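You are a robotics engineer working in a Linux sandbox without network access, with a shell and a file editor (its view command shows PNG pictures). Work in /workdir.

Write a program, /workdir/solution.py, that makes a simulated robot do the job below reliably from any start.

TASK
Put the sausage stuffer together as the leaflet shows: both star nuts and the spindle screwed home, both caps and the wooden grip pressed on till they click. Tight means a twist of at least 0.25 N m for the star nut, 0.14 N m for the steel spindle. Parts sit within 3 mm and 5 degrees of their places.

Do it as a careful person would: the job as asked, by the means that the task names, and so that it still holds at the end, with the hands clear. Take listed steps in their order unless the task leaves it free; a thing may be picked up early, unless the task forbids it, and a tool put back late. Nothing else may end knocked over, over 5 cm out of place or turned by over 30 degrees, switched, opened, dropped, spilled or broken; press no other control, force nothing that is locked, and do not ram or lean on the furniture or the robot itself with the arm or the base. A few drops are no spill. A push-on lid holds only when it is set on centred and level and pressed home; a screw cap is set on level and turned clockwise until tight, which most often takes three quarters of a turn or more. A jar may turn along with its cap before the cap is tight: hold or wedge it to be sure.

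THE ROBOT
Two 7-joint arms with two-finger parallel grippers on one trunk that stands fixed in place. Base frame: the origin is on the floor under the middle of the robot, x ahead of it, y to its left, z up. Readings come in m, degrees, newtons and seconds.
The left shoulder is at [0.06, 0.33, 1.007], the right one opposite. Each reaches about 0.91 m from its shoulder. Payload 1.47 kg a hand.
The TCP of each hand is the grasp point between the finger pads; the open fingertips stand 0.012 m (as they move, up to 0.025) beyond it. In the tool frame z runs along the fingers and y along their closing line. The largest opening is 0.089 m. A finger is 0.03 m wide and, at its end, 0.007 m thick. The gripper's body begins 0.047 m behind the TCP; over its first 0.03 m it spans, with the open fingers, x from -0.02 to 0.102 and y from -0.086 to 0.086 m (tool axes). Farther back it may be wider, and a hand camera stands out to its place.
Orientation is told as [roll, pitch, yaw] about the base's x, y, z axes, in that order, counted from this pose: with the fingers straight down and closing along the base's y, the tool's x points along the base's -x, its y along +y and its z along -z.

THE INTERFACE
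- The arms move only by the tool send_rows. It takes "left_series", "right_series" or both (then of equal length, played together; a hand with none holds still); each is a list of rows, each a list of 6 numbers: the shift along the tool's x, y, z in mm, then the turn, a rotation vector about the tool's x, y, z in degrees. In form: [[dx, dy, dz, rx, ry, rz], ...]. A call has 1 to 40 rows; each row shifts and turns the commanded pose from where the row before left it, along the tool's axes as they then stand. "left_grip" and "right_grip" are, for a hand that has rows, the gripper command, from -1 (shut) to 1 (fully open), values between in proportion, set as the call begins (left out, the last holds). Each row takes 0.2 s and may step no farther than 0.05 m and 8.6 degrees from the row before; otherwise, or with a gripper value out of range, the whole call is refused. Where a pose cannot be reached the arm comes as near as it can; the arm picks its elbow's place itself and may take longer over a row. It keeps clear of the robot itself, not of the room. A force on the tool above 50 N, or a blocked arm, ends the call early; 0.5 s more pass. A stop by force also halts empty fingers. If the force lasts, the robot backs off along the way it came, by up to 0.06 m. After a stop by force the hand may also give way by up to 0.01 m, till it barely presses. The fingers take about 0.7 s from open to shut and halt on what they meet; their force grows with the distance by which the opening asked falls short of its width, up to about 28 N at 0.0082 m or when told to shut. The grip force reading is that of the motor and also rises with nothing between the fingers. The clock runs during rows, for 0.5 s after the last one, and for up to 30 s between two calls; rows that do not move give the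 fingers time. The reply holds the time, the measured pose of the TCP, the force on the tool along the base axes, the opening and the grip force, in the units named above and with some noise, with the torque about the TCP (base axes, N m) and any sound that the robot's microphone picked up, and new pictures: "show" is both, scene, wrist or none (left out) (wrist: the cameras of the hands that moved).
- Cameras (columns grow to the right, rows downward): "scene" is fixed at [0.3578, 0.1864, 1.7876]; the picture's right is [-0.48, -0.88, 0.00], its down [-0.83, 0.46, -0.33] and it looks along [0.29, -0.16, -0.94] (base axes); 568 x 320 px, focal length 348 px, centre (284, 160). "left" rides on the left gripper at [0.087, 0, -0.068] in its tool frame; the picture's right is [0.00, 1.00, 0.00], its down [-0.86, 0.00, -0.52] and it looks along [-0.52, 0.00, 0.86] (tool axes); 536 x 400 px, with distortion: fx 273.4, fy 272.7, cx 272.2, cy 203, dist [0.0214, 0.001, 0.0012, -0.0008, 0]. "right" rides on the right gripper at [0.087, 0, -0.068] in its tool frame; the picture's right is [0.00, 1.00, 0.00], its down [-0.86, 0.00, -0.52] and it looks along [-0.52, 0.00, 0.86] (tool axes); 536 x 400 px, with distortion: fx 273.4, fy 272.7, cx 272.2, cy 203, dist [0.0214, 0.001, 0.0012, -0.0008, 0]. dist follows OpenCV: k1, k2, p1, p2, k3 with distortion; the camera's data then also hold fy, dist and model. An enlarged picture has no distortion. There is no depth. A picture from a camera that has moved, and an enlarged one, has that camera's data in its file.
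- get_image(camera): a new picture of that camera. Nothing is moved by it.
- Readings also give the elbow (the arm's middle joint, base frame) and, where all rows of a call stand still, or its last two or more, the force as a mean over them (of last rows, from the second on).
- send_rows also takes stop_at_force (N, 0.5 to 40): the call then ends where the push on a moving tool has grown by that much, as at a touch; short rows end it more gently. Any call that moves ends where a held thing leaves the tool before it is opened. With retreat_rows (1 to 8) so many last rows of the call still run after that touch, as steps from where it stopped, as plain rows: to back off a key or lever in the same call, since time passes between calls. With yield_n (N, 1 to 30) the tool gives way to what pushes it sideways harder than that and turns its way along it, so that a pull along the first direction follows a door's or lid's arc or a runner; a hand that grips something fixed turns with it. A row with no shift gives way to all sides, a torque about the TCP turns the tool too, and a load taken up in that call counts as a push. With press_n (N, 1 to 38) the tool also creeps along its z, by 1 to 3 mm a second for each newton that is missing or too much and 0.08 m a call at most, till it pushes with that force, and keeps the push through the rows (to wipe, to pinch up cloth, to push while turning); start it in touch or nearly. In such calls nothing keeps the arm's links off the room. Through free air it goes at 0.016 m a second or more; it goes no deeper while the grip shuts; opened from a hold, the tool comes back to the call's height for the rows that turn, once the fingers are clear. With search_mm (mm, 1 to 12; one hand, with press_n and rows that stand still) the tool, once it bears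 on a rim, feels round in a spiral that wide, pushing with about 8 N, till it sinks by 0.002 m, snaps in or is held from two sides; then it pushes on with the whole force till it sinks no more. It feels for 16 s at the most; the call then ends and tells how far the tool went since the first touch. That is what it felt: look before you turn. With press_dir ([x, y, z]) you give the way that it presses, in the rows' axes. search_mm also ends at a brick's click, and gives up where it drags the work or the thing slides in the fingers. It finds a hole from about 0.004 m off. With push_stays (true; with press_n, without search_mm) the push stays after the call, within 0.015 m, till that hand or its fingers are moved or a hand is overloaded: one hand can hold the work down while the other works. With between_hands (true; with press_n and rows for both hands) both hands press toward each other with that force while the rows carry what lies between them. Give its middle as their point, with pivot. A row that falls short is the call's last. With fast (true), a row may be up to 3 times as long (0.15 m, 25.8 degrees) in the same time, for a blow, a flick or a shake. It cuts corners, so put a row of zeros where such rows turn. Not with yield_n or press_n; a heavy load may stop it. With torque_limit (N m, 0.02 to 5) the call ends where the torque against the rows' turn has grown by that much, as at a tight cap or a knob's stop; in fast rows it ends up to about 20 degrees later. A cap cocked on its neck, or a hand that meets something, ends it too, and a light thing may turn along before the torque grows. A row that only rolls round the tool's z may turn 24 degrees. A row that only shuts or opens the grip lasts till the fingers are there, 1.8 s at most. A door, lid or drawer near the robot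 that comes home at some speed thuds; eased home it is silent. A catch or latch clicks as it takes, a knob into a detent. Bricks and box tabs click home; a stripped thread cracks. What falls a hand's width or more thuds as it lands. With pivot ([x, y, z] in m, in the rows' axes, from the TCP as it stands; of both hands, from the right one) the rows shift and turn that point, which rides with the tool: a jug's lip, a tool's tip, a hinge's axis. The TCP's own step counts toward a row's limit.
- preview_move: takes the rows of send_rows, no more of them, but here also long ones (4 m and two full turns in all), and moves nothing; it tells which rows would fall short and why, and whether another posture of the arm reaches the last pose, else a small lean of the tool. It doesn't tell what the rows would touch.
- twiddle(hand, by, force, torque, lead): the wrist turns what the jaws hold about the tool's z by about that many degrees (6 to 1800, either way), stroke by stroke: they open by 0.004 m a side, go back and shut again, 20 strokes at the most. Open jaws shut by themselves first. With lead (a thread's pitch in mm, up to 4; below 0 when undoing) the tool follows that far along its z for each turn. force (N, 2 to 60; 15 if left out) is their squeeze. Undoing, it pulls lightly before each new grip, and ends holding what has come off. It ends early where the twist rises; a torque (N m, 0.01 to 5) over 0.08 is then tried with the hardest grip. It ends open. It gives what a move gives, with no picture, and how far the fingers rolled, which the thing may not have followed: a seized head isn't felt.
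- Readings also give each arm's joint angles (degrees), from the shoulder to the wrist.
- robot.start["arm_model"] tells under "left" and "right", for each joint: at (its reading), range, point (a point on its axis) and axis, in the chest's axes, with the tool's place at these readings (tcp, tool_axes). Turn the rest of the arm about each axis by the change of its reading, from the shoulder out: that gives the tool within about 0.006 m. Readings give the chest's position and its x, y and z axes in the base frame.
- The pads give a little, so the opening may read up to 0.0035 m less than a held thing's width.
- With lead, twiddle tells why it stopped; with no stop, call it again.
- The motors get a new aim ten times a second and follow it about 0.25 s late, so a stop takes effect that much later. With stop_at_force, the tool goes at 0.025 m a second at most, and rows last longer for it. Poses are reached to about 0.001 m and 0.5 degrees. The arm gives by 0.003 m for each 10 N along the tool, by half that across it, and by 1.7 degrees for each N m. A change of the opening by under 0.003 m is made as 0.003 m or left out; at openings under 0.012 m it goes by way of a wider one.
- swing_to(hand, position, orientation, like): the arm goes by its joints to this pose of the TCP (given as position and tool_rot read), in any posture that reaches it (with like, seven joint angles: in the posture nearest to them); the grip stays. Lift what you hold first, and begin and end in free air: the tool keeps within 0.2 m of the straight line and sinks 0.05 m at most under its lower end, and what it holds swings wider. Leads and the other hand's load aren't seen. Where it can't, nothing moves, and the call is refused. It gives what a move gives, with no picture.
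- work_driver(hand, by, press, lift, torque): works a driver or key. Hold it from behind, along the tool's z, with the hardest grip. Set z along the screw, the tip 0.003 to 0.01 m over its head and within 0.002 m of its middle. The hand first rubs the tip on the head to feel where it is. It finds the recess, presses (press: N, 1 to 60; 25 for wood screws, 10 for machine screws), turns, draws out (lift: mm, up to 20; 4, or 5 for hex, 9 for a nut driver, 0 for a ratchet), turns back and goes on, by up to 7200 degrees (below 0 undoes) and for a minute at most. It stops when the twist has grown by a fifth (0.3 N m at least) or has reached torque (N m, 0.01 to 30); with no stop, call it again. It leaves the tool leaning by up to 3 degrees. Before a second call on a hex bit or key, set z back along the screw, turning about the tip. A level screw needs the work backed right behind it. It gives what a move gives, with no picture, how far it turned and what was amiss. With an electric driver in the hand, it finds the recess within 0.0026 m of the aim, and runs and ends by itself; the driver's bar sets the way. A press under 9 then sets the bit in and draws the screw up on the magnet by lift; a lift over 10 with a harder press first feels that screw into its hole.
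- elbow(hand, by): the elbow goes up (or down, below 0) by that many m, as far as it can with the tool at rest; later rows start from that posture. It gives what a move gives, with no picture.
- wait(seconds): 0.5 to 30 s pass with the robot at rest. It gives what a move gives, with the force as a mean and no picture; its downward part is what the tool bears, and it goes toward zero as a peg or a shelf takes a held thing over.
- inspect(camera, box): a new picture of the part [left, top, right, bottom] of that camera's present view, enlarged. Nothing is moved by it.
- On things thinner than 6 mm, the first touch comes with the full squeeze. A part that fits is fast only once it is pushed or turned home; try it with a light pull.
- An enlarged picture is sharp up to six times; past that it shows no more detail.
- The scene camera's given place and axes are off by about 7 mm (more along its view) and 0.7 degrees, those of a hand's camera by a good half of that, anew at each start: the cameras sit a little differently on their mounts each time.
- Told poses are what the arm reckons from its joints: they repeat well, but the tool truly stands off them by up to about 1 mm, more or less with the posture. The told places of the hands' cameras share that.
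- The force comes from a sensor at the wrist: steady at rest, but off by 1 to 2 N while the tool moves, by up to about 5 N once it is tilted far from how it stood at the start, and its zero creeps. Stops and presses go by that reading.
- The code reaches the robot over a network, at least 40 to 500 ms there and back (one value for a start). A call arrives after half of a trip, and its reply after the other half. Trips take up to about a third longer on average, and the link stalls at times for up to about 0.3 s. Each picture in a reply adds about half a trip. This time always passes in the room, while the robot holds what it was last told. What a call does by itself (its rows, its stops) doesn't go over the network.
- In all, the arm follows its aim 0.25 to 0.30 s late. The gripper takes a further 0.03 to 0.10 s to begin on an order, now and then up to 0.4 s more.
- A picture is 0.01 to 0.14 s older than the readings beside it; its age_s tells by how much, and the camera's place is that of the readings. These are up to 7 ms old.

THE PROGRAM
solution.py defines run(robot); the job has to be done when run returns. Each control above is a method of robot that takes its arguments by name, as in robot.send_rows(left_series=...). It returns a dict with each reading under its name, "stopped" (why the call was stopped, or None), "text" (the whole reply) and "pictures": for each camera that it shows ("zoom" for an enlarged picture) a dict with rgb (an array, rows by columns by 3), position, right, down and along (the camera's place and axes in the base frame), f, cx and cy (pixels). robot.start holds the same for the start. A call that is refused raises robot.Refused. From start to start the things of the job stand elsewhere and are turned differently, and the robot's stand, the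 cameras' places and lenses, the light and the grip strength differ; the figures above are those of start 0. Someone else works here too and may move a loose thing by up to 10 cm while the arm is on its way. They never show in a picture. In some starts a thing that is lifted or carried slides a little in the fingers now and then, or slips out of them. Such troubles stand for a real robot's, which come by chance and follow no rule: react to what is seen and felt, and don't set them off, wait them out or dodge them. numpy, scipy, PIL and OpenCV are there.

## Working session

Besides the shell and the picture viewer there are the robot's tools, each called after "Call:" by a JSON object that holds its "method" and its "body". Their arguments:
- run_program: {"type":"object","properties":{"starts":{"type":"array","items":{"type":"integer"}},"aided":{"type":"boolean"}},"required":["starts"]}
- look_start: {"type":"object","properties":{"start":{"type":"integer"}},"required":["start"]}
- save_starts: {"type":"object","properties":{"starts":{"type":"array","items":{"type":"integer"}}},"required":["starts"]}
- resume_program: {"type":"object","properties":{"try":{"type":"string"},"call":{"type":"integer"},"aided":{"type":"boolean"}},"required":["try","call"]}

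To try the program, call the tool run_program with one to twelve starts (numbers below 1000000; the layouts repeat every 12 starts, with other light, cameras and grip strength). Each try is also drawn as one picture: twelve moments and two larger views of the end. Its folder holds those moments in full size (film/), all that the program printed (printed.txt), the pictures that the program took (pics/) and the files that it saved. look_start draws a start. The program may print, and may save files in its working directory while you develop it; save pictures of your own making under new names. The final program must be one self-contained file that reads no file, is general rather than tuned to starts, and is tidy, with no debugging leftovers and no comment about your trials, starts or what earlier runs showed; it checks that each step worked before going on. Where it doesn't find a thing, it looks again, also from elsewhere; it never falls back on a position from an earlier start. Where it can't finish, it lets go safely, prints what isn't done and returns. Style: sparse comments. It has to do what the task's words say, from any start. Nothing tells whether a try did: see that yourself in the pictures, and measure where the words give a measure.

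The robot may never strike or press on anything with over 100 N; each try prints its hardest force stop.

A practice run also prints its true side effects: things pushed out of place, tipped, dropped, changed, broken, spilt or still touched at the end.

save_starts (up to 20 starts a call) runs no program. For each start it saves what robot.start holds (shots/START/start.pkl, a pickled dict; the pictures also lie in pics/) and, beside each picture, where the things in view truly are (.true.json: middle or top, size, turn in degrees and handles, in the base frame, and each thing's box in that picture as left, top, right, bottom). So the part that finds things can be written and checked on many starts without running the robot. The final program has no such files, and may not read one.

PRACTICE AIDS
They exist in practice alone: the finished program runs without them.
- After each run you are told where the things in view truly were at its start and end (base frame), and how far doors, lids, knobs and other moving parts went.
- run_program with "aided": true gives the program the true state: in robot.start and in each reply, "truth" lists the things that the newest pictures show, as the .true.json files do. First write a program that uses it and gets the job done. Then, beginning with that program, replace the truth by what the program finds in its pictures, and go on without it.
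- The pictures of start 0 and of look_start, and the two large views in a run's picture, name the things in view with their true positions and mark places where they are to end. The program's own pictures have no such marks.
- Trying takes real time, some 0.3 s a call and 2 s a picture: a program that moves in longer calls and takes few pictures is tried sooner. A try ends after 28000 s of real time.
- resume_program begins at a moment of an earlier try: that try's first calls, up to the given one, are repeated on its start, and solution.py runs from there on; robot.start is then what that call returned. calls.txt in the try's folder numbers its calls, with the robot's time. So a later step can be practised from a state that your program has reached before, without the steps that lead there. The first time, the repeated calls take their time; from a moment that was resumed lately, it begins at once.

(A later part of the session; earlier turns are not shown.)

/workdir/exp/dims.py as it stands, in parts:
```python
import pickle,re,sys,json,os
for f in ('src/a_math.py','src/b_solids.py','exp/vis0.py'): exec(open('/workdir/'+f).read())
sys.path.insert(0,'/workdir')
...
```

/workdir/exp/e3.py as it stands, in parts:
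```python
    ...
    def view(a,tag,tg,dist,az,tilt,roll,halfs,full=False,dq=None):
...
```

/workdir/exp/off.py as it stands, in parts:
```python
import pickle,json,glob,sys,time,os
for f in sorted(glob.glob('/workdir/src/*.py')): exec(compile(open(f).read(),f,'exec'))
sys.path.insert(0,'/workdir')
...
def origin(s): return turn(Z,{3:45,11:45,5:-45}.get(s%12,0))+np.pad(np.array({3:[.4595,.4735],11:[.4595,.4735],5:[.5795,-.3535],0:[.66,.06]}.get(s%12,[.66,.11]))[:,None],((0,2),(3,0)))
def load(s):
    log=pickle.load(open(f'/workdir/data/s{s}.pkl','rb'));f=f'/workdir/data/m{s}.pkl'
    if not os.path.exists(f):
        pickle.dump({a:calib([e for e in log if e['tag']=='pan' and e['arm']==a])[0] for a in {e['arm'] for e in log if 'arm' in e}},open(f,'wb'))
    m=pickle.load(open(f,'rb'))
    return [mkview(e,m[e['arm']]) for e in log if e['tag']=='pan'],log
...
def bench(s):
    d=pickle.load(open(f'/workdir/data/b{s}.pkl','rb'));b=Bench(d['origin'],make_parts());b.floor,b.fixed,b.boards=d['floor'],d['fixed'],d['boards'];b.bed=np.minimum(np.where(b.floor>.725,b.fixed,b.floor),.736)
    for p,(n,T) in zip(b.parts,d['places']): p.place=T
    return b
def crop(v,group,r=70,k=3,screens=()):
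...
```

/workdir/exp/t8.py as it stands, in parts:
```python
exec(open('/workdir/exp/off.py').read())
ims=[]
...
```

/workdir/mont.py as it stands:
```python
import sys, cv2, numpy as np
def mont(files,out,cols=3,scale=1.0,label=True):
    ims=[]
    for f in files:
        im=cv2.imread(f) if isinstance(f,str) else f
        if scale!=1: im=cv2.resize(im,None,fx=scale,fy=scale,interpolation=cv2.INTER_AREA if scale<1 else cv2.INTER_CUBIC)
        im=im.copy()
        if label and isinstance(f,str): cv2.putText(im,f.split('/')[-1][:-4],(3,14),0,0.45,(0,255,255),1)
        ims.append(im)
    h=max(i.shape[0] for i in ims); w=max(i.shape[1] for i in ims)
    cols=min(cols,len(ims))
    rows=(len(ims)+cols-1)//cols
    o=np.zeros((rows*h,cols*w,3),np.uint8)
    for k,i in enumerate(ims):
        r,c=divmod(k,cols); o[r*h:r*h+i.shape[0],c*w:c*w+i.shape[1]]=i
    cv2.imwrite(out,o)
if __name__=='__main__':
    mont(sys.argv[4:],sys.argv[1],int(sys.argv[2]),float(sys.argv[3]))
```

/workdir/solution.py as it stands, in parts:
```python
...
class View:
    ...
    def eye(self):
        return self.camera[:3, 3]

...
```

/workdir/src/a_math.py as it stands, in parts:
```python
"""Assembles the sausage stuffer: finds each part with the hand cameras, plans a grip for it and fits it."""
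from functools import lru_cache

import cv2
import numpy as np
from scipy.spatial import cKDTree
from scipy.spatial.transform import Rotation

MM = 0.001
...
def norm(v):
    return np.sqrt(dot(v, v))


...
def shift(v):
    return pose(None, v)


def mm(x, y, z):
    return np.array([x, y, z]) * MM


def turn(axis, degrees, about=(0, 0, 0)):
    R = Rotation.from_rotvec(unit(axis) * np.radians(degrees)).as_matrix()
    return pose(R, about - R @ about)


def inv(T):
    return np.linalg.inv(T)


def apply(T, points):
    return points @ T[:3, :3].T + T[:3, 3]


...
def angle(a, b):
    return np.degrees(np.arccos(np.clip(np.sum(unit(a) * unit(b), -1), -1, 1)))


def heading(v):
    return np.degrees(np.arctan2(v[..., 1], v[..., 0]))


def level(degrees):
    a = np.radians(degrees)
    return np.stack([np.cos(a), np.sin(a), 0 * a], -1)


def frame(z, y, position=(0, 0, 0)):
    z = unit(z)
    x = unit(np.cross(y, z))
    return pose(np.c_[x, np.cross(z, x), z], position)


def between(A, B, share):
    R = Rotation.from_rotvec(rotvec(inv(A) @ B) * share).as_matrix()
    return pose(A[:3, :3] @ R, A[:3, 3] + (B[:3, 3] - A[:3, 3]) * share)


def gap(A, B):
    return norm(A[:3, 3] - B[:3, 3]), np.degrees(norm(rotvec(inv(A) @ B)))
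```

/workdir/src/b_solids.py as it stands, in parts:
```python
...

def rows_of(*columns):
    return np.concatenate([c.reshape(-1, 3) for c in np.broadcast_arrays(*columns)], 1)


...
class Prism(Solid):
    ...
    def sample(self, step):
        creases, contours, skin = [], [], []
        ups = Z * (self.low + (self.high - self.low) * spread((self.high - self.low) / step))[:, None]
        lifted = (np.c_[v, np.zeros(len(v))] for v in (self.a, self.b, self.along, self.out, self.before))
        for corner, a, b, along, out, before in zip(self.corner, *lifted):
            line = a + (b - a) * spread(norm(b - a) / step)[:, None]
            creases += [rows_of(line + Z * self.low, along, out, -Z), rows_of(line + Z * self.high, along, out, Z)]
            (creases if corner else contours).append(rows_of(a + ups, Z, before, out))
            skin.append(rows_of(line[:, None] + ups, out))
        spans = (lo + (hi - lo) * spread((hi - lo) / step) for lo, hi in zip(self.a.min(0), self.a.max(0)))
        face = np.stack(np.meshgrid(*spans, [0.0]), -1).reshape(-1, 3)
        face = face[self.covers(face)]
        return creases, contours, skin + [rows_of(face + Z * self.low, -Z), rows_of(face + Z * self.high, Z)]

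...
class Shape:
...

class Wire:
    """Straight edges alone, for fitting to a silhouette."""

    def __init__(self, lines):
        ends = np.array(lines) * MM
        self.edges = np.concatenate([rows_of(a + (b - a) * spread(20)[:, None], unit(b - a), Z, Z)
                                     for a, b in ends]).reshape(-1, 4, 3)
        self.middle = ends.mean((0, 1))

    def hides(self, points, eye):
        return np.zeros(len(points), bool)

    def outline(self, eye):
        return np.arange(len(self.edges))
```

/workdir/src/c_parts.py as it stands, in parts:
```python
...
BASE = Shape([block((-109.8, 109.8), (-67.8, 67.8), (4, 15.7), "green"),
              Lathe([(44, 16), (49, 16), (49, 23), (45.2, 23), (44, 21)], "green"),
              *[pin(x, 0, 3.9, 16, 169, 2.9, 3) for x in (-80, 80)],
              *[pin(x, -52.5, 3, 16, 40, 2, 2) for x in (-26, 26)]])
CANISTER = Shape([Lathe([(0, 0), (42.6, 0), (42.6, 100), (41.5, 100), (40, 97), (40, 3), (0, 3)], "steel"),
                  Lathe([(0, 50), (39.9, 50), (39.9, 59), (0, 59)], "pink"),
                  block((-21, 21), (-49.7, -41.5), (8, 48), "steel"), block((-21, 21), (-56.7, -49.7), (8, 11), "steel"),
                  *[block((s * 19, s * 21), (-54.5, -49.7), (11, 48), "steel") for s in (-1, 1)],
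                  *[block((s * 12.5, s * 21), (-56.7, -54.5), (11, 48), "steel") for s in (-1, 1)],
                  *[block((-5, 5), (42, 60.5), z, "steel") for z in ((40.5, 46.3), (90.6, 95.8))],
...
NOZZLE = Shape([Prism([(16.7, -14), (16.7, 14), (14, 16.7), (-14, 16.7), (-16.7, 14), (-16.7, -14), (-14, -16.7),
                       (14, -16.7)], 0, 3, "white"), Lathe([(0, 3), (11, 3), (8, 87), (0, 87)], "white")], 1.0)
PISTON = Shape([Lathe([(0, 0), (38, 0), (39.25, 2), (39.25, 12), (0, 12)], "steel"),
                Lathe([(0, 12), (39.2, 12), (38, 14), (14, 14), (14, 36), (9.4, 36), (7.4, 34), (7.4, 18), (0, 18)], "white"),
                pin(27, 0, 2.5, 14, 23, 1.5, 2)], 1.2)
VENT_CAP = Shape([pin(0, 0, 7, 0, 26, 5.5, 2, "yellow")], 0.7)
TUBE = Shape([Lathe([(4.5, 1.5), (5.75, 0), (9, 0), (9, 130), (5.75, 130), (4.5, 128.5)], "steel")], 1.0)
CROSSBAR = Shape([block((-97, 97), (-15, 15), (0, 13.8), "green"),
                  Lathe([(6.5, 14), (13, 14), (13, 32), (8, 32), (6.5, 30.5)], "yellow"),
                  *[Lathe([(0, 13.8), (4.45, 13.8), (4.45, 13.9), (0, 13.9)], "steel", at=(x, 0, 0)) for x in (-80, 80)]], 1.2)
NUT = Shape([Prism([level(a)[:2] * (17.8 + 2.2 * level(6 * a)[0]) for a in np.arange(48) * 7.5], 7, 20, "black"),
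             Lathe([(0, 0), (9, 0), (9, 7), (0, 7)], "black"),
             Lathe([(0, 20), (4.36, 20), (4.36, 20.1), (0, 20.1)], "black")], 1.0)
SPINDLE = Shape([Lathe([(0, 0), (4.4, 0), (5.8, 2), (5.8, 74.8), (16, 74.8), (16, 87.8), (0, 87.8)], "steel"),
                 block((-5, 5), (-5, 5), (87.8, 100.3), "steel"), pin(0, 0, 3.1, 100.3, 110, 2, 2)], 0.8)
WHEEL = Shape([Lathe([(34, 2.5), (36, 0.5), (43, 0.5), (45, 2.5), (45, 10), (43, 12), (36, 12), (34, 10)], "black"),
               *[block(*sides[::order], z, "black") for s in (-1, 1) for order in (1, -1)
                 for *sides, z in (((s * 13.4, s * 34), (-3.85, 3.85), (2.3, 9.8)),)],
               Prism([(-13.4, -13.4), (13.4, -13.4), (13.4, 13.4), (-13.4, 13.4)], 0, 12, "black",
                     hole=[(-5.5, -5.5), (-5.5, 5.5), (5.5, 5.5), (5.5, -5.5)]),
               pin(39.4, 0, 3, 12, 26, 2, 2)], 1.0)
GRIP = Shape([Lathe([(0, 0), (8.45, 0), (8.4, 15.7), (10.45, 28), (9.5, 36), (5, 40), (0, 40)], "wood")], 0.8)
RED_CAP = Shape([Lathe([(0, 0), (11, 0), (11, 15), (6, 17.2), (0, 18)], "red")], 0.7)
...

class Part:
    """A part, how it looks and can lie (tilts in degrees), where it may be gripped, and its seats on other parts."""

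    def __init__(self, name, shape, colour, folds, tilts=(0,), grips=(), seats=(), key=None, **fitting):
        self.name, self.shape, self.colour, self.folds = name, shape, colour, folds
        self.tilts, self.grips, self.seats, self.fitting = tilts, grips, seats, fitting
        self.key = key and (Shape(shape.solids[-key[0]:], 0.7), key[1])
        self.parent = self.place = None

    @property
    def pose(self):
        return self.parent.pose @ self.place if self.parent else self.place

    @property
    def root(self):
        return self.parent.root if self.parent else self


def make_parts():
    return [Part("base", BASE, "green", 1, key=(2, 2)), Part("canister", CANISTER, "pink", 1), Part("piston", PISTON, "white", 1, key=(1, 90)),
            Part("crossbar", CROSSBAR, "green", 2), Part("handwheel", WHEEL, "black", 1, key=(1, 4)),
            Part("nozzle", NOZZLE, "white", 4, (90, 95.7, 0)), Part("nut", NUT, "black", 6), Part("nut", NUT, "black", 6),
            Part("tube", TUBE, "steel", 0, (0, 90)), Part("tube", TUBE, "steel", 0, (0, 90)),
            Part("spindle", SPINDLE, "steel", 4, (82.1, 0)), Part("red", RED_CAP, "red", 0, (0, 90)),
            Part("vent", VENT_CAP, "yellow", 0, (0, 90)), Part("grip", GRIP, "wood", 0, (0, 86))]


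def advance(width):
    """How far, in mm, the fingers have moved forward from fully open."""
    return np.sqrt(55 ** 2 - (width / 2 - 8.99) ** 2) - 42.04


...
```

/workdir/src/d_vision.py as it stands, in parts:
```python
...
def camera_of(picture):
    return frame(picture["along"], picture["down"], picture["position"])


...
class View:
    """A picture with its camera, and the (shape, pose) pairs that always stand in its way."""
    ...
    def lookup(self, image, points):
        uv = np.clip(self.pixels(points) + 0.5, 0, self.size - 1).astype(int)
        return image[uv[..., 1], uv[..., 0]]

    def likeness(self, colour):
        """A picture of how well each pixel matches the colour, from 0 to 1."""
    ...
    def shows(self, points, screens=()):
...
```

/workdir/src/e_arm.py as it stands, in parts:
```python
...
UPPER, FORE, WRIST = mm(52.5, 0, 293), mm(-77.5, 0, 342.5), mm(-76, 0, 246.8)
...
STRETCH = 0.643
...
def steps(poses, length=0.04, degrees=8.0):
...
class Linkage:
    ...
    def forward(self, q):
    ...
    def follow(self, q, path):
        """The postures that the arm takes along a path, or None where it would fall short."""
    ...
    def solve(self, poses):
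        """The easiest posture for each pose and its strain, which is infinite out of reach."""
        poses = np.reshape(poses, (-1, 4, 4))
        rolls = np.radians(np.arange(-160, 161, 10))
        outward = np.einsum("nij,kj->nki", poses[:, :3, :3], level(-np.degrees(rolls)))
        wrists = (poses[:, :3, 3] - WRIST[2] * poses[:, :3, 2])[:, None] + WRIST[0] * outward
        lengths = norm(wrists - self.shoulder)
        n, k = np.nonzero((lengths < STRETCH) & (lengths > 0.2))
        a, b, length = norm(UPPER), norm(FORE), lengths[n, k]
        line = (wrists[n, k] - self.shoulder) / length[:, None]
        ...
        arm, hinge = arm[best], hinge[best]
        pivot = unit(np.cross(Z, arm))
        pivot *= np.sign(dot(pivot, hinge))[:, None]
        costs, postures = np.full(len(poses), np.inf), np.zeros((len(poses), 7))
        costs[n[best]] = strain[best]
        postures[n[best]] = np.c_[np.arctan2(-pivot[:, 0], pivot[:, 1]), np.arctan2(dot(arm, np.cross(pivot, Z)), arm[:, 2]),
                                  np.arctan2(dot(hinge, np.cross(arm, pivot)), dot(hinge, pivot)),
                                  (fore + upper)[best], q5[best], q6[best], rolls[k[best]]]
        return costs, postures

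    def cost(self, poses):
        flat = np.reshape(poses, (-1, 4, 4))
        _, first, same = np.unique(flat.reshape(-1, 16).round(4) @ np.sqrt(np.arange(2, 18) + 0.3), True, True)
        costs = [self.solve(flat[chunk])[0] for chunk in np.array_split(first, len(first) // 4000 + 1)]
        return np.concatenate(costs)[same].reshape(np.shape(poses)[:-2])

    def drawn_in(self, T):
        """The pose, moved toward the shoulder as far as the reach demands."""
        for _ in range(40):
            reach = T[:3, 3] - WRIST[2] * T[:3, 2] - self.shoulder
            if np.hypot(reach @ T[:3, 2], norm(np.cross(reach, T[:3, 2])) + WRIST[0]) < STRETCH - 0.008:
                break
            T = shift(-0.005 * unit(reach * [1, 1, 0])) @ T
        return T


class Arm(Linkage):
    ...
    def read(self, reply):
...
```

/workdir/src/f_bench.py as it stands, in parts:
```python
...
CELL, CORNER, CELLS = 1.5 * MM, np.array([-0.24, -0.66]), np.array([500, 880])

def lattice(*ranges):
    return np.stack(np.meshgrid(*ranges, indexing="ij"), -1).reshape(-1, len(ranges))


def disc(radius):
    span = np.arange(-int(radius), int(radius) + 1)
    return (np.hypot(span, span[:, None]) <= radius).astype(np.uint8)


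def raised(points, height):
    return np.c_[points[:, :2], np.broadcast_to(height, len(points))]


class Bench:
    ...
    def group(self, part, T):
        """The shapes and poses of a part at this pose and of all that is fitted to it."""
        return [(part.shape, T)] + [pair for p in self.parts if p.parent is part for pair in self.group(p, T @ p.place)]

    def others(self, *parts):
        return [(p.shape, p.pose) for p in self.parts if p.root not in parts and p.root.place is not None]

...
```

```bash
cd /workdir && python3 - <<'E'
import re
s=open('src/c_parts.py').read()
i=s.index('class Part:');j=s.index('def advance(width)')
tail=s[j:].rstrip()+'\n'
new=s[:i]+tail+'''

def hand_boxes(narrow, wide):
    """The boxes (box, axis, low and high) that the hand takes up at all openings between two widths in mm."""
    back, ahead = sorted((advance(narrow), advance(wide)))
    near, far = narrow / 2, wide / 2
    side = np.array([[(-16.7, 16.7), (near, far + 7), (back - 26, ahead + 10.5)],
                     [(-9, 9), (near + 7, far + 14), (back - 36, ahead + 1)],
                     [(-21, 21), (near + 1, far + 23), (back - 45, ahead - 26)],
                     [(-22, 22), (0, max(far + 44, 66)), (-90, ahead - 46)]])
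    body = [[(-27, 27), (-55, 55), (-80, -44)], [(-41, 41), (-56, 56), (-180, -77)], [(-61, 0), (-22, 22), (-128, -75)],
            [(73, 115), (-17, 17), (-101, -59)], [(30, 93), (-9, 9), (-138, -77)], [(-50, 50), (-50, 50), (-270, -150)]]
    return np.concatenate([side, side[..., ::-1] * [[-1], [-1], [0]] + side * [[0], [0], [1]], body]) * MM


@lru_cache(None)
def hand_points(narrow, wide):
    points = []
    for box in hand_boxes(narrow, wide):
        step = 4 * MM + max(-box[2, 1], 0) / 8
        grid = lattice(*(np.linspace(low, high, int((high - low) / step) + 2) for low, high in box))
        points.append(grid[(grid[:, :2] == box[:2, 0]).any(1) | (grid == box[:, 1]).any(1)])
    return np.concatenate(points)


class Grasps:
    """Tool poses, in a part's frame, that pinch it at a point (mm): by closing line, lean, depth and side offset."""

    def __init__(self, point, width, depths, closings=range(0, 360, 15), leans=range(0, 121, 15), offsets=(0, 7),
                 room=5, cost=0.0):
        self.width, self.opening = width, min(width + 2 * room, 88.8)
        leans, offsets = (np.unique([values, np.negative(values)]) for values in (leans, offsets))
        ways = lattice(leans, depths, offsets)
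        tools = [turn(Y, lean) @ shift(mm(offset, 0, depth - 11 - advance(width))) for lean, depth, offset in ways]
        self.poses = np.concatenate([frame(-Z, level(closing), mm(*point)) @ tools for closing in closings])
        self.costs = np.tile(cost + (ways[:, 2] / 11) ** 2 + np.abs(ways[:, 1] / depths[0] - 1), len(closings))


class Part:
    """A part: how it looks and can lie (tilts in degrees), where it is gripped, and its seats on its host.

    It enters its seat from `entry` mm above; then it is left, pressed till it clicks, or screwed to a torque."""

    def __init__(self, name, shape, colour, folds, tilts=(0,), grasps=(), host=None, seats=(), entry=0, key=None,
                 clicks=False, torque=None):
        self.name, self.shape, self.colour, self.folds, self.tilts = name, shape, colour, folds, tilts
        self.grasps, self.host, self.seats, self.entry = grasps, host, np.array(seats), entry * MM
        self.key = key and (Shape(shape.solids[-key[0]:], 0.7), key[1])
        self.clicks, self.torque = clicks, torque
        self.parent = self.place = None

    @property
    def pose(self):
        return self.parent.pose @ self.place if self.parent else self.place

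    @property
    def root(self):
        return self.parent.root if self.parent else self


def spun(count, *points, axes=np.eye(4)):
    return [shift(mm(*point)) @ axes @ turn(Z, 360 * k / count) for point in points for k in range(count)]


def make_parts():
    """The parts in the leaflet's order."""
    base = Part("base", BASE, "green", 1, key=(2, 2))
    across = [side * a + half for a in (25, 40, 55) for side in (-1, 1) for half in (0, 180)]
    canister = Part("canister", CANISTER, "pink", 1, (0,), [Grasps((0, 0, 85), 85.2, (18, 13), across, range(0, 46, 5), (0,))],
                    base, spun(1, (0, 0, 16)), 18)
    nozzle = Part("nozzle", NOZZLE, "white", 4, (90, 95.7, 0),
                  [Grasps((0, 0, z), 22.2 - z / 14, (9, 6), leans=range(30, 121, 15), cost=z / 30 - 1) for z in (30, 42)],
                  canister, spun(4, (0, -50.6, 28), axes=turn(X, 90)), 38)
    piston = Part("piston", PISTON, "white", 1, (0,), [Grasps((0, 0, 28), 28, (10, 7), leans=range(0, 51, 10))],
                  canister, spun(24, (0, 0, 59)), 41, key=(1, 90))
    vent_cap = Part("vent cap", VENT_CAP, "yellow", 0, (0, 90), [Grasps((0, 0, 16), 14, (10, 6), offsets=(0, 5, 8))],
                    piston, spun(24, (27, 0, 14)), 9, clicks=True)
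    tubes = [Part("tube", TUBE, "steel", 0, (0, 90), [Grasps((0, 0, 108), 18, (15, 7), offsets=(0,))],
                  base, spun(24, (-80, 0, 16), (80, 0, 16)), 153) for _ in range(2)]
    crossbar = Part("crossbar", CROSSBAR, "green", 2, (0,),
                    [Grasps((0, 0, 8), 30, (6,), (90, 270), range(0, 41, 10)),
                     Grasps((0, 0, 25), 26, (9, 6, 4), leans=range(0, 51, 10), cost=0.5)], base, spun(2, (0, 0, 146)), 23)
    nuts = [Part("star nut", NUT, "black", 6, (0,), [Grasps((0, 0, 14), 35.6, (10, 7), range(30, 360, 60), range(0, 51, 10), (0, 4))],
                 base, spun(24, (-80, 0, 160), (80, 0, 160)), 9, torque=0.25) for _ in range(2)]
    spindle = Part("spindle", SPINDLE, "steel", 4, (82.1, 0), [Grasps((0, 0, 81.3), 32, (10, 6), room=8)],
                   crossbar, spun(24, (0, 0, -42.8)), 75, torque=0.14)
    wheel = Part("handwheel", WHEEL, "black", 1, (0,), [Grasps((39.4, 0, 20), 6, (6, 4), leans=range(0, 41, 10))],
                 spindle, spun(4, (0, 0, 87.8)), 22.2, key=(1, 4))
    grip = Part("wooden grip", GRIP, "wood", 0, (0, 86), [Grasps((0, 0, 27), 20.9, (14, 8))],
                wheel, spun(24, (39.4, 0, 12)), 14, clicks=True)
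    red_cap = Part("red cap", RED_CAP, "red", 0, (0, 90), [Grasps((0, 0, 9), 22, (7, 4), offsets=(0, 6, 11))],
                   spindle, spun(24, (0, 0, 100.3)), 10, clicks=True)
    return [base, canister, nozzle, vent_cap, piston, *tubes, crossbar, *nuts, spindle, wheel, grip, red_cap]


'''
open('src/c_parts.py','w').write(new)
s=open('src/f_bench.py').read()
lat=s[s.index('def lattice'):s.index('def disc')]
open('src/f_bench.py','w').write(s.replace(lat,''))
s=open('src/b_solids.py').read()
s=s.replace('def rows_of',lat+'def rows_of').replace('\n\n\n\nclass Wire','\n\n\nclass Wire').rstrip()+'\n\n\n'
open('src/b_solids.py','w').write(s)
s=open('src/a_math.py').read()
s=s.replace('''    return points @ T[:3, :3].T + T[:3, 3]
''','''    return points @ T[..., :3, :3].swapaxes(-1, -2) + (T[:3, 3] if T.ndim == 2 else T[:, None, :3, 3])
''').replace('''def mm(x''','''def lifted(T, height):
    return shift(Z * height) @ T


def mm(x''')
open('src/a_math.py','w').write(s)
s=open('src/b_solids.py').read()
s=s.replace('lifted = (np.c_','sides = (np.c_').replace('*lifted)','*sides)')
open('src/b_solids.py','w').write(s)
s=open('src/e_arm.py').read()
s=s.replace('''"""The easiest posture for each pose and its strain, which is infinite out of reach."""''','''"""For each pose: the least strain (infinite out of reach), its posture, and points along its forearm."""''')
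s=s.replace('''        return costs, postures

''','''        forearms = np.tile(self.shoulder + Z, (len(poses), 6, 1))
        forearms[n[best]] = wrists[n[best], k[best], None] - forearm[best, None] * np.linspace(0, 0.3, 6)[:, None]
        return costs, postures, forearms

''')
s=s.replace(s[s.index('    def cost(self'):s.index('    def drawn_in')],'')
open('src/e_arm.py','w').write(s)
E
cat > src/g_plan.py <<'E'

# ---------------------------------------------------------------- planning

Move = namedtuple("Move", "cost arm grasps grasp index", defaults=[np.inf, None, None, None, None])
# Clearance sideways (cells) and upward (mm), and what it costs to go without it.
MARGINS = ((1, 0.7, np.inf), (2, 1.3, 1.5), (4, 1.9, 0.6), (8, 4, 0.3))


class Planner:
    """Chooses grips and paths over the relief of all but the given parts."""

    def __init__(self, bench, *without):
        self.bench = bench
        self.heights = bench.heights(bench.others(*without))
        self.layers = [cv2.dilate(self.heights, disc(cells)) + above * MM for cells, above, _ in MARGINS]
        self.arm_layer = cv2.dilate(self.heights, np.ones((71, 71))) + 0.06

    def sunk(self, layer, points):
        return (layer[self.bench.cells(points)] - points[..., 2]).max(-1)

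    def cost(self, arm, poses, hand, lift=0.0):
        """What each tool pose costs in strain, lean and lack of room; it must also be in reach when lifted."""
        flat = np.reshape(poses, (-1, 4, 4))
        _, first, same = np.unique(flat.reshape(-1, 16).round(4) @ np.sqrt(np.arange(2, 18) + 0.3), True, True)
        flat, costs = flat[first], np.full(len(first), np.inf)
        near = (norm(flat[:, :3, 3] - WRIST[2] * flat[:, :3, 2] - arm.shoulder) < STRETCH - WRIST[0]) & (flat[:, 2, 2] < 0.1)
        for chunk in np.array_split(np.flatnonzero(near), near.sum() // 500 + 1):
            strain, postures, forearms = arm.solve(flat[chunk])
            if lift:
                strain = np.maximum(strain, arm.solve(lifted(flat[chunk], lift))[0])
            good = np.isfinite(strain) & (self.sunk(self.arm_layer, forearms) < 0)
            chunk, points = chunk[good], apply(flat[chunk[good]], hand)
            cells = self.bench.cells(points)
            costs[chunk] = strain[good] + (angle(flat[chunk, :3, 2], -Z) / 45) ** 1.5 + sum(
                np.where((layer[cells] > points[..., 2]).any(1), margin[2], 0) for layer, margin in zip(self.layers, MARGINS))
        return costs[same].reshape(np.shape(poses)[:-2])

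    @staticmethod
    def fits(cloud, grasps, tool):
        """Whether the open hand comes down round these points, and shuts, without meeting them."""
        shut, wide = grasps.width + 1.5, grasps.opening - 2
        for boxes, heights in ((hand_boxes(shut, wide), [0]), (hand_boxes(wide, wide + 4), np.arange(-1.4, 45, 4))):
            points = apply(inv(tool), np.concatenate([cloud - Z * height * MM for height in heights]))
            boxes = boxes + np.array([(-1.2, 1.2), (0, 0), (0, 0)]) * MM
            if any(((points > box[:, 0]) & (points < box[:, 1])).all(1).any() for box in boxes):
                return False
        return True

    def choose(self, arms, part, source, targets, entry, extra=0.0, stroke=0):
        """The cheapest way to bring a part from its pose to one of the targets, and there to turn it by a stroke."""
        cloud = np.concatenate([apply(T, shape.cloud) for shape, T in self.bench.group(part, source)])
        best = Move()
        for arm, grasps in product(arms, part.grasps):
            hand = hand_points(grasps.width, grasps.opening)
            picks = grasps.costs + self.cost(arm, source @ grasps.poses, hand, 0.04)
            picks += 4 * (source[2, :3] @ grasps.poses[:, :3, 1].T) ** 2
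            usable = np.flatnonzero(picks < best.cost)
            if len(usable):
                places = np.max([self.cost(arm, (targets @ turn(Z, -spin))[:, None] @ grasps.poses[usable], hand, entry + 0.015)
                                 for spin in range(0, stroke + 1, 30)], 0)
                totals = places + np.reshape(extra, (-1, 1)) + picks[usable]
                for k in np.argsort(totals.min(0)):
                    if totals[:, k].min() < best.cost and self.fits(cloud, grasps, source @ grasps.poses[usable[k]]):
                        best = Move(totals[:, k].min(), arm, grasps, grasps.poses[usable[k]], totals[:, k].argmin())
        return best

    def free_spots(self, arms, radius):
        """Level, empty places on or between the boards, the handiest first."""
        bench = self.bench
        uneven = cv2.morphologyEx(self.heights, cv2.MORPH_GRADIENT, None) > 2 * MM
        taken = self.heights > bench.floor + 2 * MM
        even, room = (CELL * cv2.distanceTransform(np.uint8(~mask), cv2.DIST_L2, 5).ravel() for mask in (uneven | taken, taken))
        inside = (np.abs(apply(bench.back, bench.places)[:, :2]) < np.array([0.13, 0.44]) - radius).all(1)
        reach = np.max([norm((bench.places - arm.shoulder)[:, :2]) for arm in arms], 0)
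        costs = np.where(inside & (even > radius + 5 * MM), np.abs(reach - 0.56) - 2 * np.minimum(room - radius, 0.05), np.inf)
        while np.isfinite(costs.min()):
            spot = bench.places[costs.argmin()]
            yield spot + Z * bench.floor.flat[costs.argmin()]
            costs[norm(bench.places - spot) < 0.05] = np.inf

    def relay(self, arms, part, onward):
        """The best stopover for a part: its cost, the move there and its pose. `onward` prices the rest of the way."""
        best = np.inf, Move(), None
        for tilt in part.rests:
            rest = turn(Y, tilt)
            points = apply(rest, part.shape.cloud)
            foot = (points.min(0) + points.max(0) * [1, 1, 0]) / [2, 2, 1]
            for spot in islice(self.free_spots(arms, norm((points - foot)[:, :2]).max()), 3):
                stops = np.array([shift(spot) @ turn(Z, yaw) @ shift(-foot) @ rest for yaw in range(0, 360, 30)])
                kinds = 12 if tilt else 12 // (part.folds or 12)
                rests = np.tile([onward(stop) for stop in stops[:kinds]], 12 // kinds)
                move = self.choose(arms, part, part.pose, stops, 0.02, 2 * rests)
                if move.arm and move.cost - rests[move.index] < best[0]:
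                    best = move.cost - rests[move.index], move, stops[move.index]
                if best[0] < 6:
                    return best
        return best

    def route(self, arm, goal, load):
        """A path that the arm can follow to the goal with the load's points clear of the relief, or None."""
        posture = arm.solve(goal)[1][0]
        by_joints = [pose(arm.forward(arm.q + (posture - arm.q) * share)[0][:3, :3], between(arm.aim, goal, share)[:3, 3])
                     for share in np.arange(1, 8) / 8]
        for stages in ([], by_joints):
            path = np.array([arm.aim, *steps([arm.aim, *stages, goal], 0.015, 5)])
            for _ in range(3):
                sunk = np.maximum(self.sunk(self.layers[-1], apply(path, load)) + 8 * MM,
                                  self.sunk(self.arm_layer, arm.solve(path)[2]))
                need = maximum_filter1d(path[:, 2, 3] + sunk, 3)
                arch = np.minimum(np.maximum.accumulate(need), np.maximum.accumulate(need[::-1])[::-1])
                path[:, 2, 3] = np.maximum(path[:, 2, 3], arch)
                path = np.array([arm.drawn_in(T) for T in path])
            path = steps([arm.aim, *path, goal], 0.02)
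            postures = arm.follow(arm.q, path)
            if postures and np.abs(postures[-1] - posture)[3:].max() < 1.2:
                return path
        return None

E
python3 - <<'E'
import os;os.chdir('/workdir')
s=open('src/a_math.py').read()
s=s.replace('from functools import lru_cache\n','from collections import namedtuple\nfrom functools import lru_cache\nfrom itertools import islice, product\n').replace('from scipy.spatial import cKDTree\n','from scipy.ndimage import maximum_filter1d\n')
open('src/a_math.py','w').write(s)
s=open('src/c_parts.py').read()
s=s.replace("        self.clicks, self.torque = clicks, torque\n","        self.clicks, self.torque = clicks, torque\n        self.rests = tilts[:1]\n").replace('(90, 95.7, 0)','(95.7, 90, 0)')
open('src/c_parts.py','w').write(s)
s=open('exp/off.py').read()
s=s.replace("    for p,(n,T) in zip(b.parts,d['places']): p.place=T\n","    pl=list(d['places'])\n    for p in b.parts: p.place=pl.pop(next(i for i,(n,T) in enumerate(pl) if n in p.name))[1]\n")
s+='''
def fake_arms(s):
    class R: start=pickle.load(open(f'/workdir/shots/{s}/start.pkl','rb'))
    return [Arm(R,'left'),Arm(R,'right')]
'''
open('exp/off.py','w').write(s)
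E
cat > exp/t9.py <<'E'
exec(open('/workdir/exp/off.py').read())
for s in map(int,sys.argv[1:]):
    b=bench(s);arms=[a for a in fake_arms(s) if norm((a.shoulder-b.origin[:3,3])[:2])<.8];txt=f'{s}:';t=time.time()
    def D(p,m,T): return f"{m.arm.side[0]} {m.cost:.1f} t{angle((p.pose@m.grasp)[:3,2],-Z):.0f}/{angle((T@m.grasp)[:3,2],-Z):.0f}" if m.arm else 'NONE'
    for p in b.parts[1:]:
        pl=Planner(b,p);seats=np.array([S for S in p.seats if not any(o.parent is p.host and o.name==p.name and gap(o.place,S)[0]<.01 for o in b.parts)]);tg=p.host.pose@seats
        ex=4.0*(np.arange(len(seats))>0) if p.name=='piston' else 0
        f=lambda src: pl.choose(arms,p,src,tg,p.entry,ex,60 if 'nut' in p.name else 0)
        m=f(p.pose);txt+=f" {p.name[:4]} {D(p,m,tg[m.index or 0])}"
        if m.cost>5:
            c,m1,T=pl.relay(arms,p,lambda src:f(src).cost)
            if m1.arm:
                txt+=f" [relay {c:.1f} {D(p,m1,T)}";p.place=T;m=f(T);txt+=f" -> {D(p,m,tg[m.index or 0])}]"
        txt+=';';p.parent,p.place=p.host,seats[m.index or 0]
    print(txt,f'{time.time()-t:.0f}s',flush=True)
E
(python3 exp/t9.py 0 2 3 4 > o1.txt 2>&1 &  python3 exp/t9.py 5 7 8 11 > o2.txt 2>&1; wait); cat o1.txt o2.txt
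```

```text
0: cani l 2.9 t15/15; nozz l 2.7 t21/15; vent r 2.6 t15/18; pist l 2.7 t20/20; tube r 2.0 t30/30; tube r 3.4 t45/45; cros l 1.9 t20/20; star l 1.2 t10/10; star r 1.6 t20/20; spin r 5.1 t37/45 [relay 5.4 r 10.3 t8/7 -> r 4.9 t22/60]; hand l 0.4 t10/10; wood r 1.5 t30/30; red  NONE; 20s
2: cani l 1.5 t15/15; nozz l 1.1 t6/0; vent r 3.7 t15/24; pist l 2.7 t29/20; tube l 2.0 t30/30; tube r 3.0 t30/30; cros l 1.7 t20/20; star l 1.0 t10/10; star l 2.2 t30/30; spin r 6.3 t7/75 [relay 5.4 r 10.2 t8/8 -> l 4.9 t22/60]; hand l 0.5 t10/10; wood l 0.7 t15/15; red  l 3.2 t30/30; 13s
3: cani l 0.1 t0/0; nozz l 0.6 t0/0; vent l 3.7 t15/15; pist l 1.2 t0/0; tube l 5.4 t0/90 [relay 6.5 l 8.0 t0/90 -> l 1.5 t0/0]; tube l 3.7 t29/60; cros l 0.3 t0/0; star l 0.0 t2/0; star l 0.1 t0/0; spin l 1.7 t15/15; hand l 0.4 t0/0; wood l 0.3 t0/0; red  NONE; 13s
4: cani l 0.0 t0/0; nozz l 0.4 t0/0; vent l 8.0 t60/60 [relay 1.7 r 3.3 t0/0 -> l 1.6 t0/0]; pist l 1.0 t0/0; tube r 1.8 t15/15; tube r 2.0 t30/30; cros r 1.2 t9/10; star l 0.0 t0/0; star l 0.8 t10/10; spin r 4.9 t18/60; hand l 0.0 t0/0; wood l 0.7 t15/15; red  l 1.4 t14/15; 11s
5: cani r 1.8 t15/15; nozz NONE; vent r 1.7 t0/0; pist r 0.9 t0/0; tube r 1.5 t0/0; tube r 1.5 t0/0; cros r 0.6 t0/0; star r 0.8 t10/10; star r 5.6 t3/0 [relay 5.6 r 5.6 t3/0 -> r 0.0 t0/0]; spin r 5.8 t38/45 [relay 6.9 r 11.3 t10/16 -> r 4.4 t67/15]; hand r 1.0 t20/20; wood r 1.5 t30/30; red  r 0.7 t0/0; 31s
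7: cani l 0.2 t5/5; nozz NONE; vent r 4.9 t15/15; pist l 1.6 t10/10; tube r 2.0 t30/30; tube l 2.0 t30/30; cros l 1.3 t10/10; star r 2.1 t20/20; star l 0.6 t10/10; spin r 5.8 t8/75 [relay 4.9 r 9.3 t8/7 -> l 4.4 t37/45]; hand l 0.3 t10/10; wood l 1.4 t30/30; red  NONE; 42s
8: cani l 0.0 t0/1; nozz l 4.9 t16/15; vent NONE [relay 2.9 r 4.4 t1/0 -> l 1.5 t0/0]; pist l 1.0 t0/1; tube r 1.9 t15/15; tube l 2.0 t30/30; cros l 1.6 t11/11; star l 1.5 t12/11; star l 0.6 t10/11; spin NONE; hand l 0.0 t0/1; wood r 0.8 t15/15; red  l 1.8 t15/16; 25s
11: cani l 0.1 t0/0; nozz l 4.4 t17/15; vent l 2.7 t15/15; pist l 1.7 t20/20; tube l 1.4 t0/0; tube l 1.6 t0/0; cros l 0.3 t0/0; star l 0.0 t0/0; star l 0.1 t0/0; spin l 6.3 t9/90 [relay 5.5 l 10.3 t9/8 -> l 4.8 t22/60]; hand l 0.4 t10/10; wood l 0.3 t0/0; red  l 0.6 t0/0; 12s
```

```bash
cd /workdir && cat > exp/t10.py <<'E'
exec(open('/workdir/exp/off.py').read())
def find_bench(views):
    """The frame of the two blue boards (x away from the robot) and their joint length, from scene views."""
    places = raised(lattice(np.arange(-0.1, 1.1, 0.005), np.arange(-1.1, 1.1, 0.005)), BOARD_TOP)
    blue = np.any([(view.lookup(view.likeness("blue"), places) > 0.3) & view.shows(places) for view in views], 0)
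    blue = np.uint8(blue & (norm(places[:, :2]) > 0.4)).reshape(-1, 440)
    blue = cv2.morphologyEx(cv2.morphologyEx(blue, cv2.MORPH_OPEN, disc(1)), cv2.MORPH_CLOSE, disc(5))
    points = places[cv2.morphologyEx(blue, cv2.MORPH_OPEN, disc(5)).ravel() > 0, :2]
    if len(points) < 500:
        return None, 0.0
    corners = raised(cv2.boxPoints(cv2.minAreaRect(np.float32(points))), 0)
    side = max(corners[1:3] - corners[:2], key=norm)
    return frame(Z, side * np.sign(np.cross(corners.mean(0), side)[2]), corners.mean(0)), norm(side)
for s in range(12):
    st=pickle.load(open(f'shots/{s}/start.pkl','rb'))['pictures']['scene'];log=pickle.load(open(f'data/s{s}.pkl','rb'));pk=log[0]['pic']
    o=[]
    for ps in ([pk],[st,pk]):
        T,L=find_bench([View(p,camera_of(p)) for p in ps]);d=inv(origin(s))@T;o.append(f'{d[:2,3]*1e3} {heading(d[:3,0]):.1f} L {L:.2f}')
    print(s,*o,sep=' | ')
E
python3 exp/t10.py
```

```text
0 | [ 7.96 -5.12] -0.6 L 0.90 | [ 7.96 -5.12] -0.6 L 0.90
1 | [ 7.5 -2.5] 0.0 L 0.89 | [ 7.5 -2.5] 0.0 L 0.89
2 | [ 5. -0.] 0.0 L 0.88 | [ 5. -0.] 0.0 L 0.88
3 | [-14.5  -43.49] -0.0 L 0.81 | [-14.5  -36.42] 0.0 L 0.82
4 | [-5. -5.] 0.0 L 0.89 | [-5.58 -4.92] 0.4 L 0.89
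5 | [13.93 -4.22] -0.7 L 0.89 | [13.87 -5.71] -0.4 L 0.90
6 | [-10.21   1.89] 1.7 L 0.90 | [-10.27   1.88] 1.7 L 0.90
7 | [-4.88 11.28] 1.1 L 0.90 | [-5.6  11.42] 0.9 L 0.90
8 | [ 2.5 -5. ] 0.0 L 0.89 | [ 2.5 -5. ] 0.0 L 0.90
9 | [0.61 4.96] -0.4 L 0.89 | [0.47 4.96] -0.4 L 0.89
10 | [-4.78 10.12] 0.6 L 0.89 | [-4.78 10.12] 0.6 L 0.89
11 | [-7.86  7.59] -0.6 L 0.91 | [-7.86  7.59] -0.6 L 0.91
```

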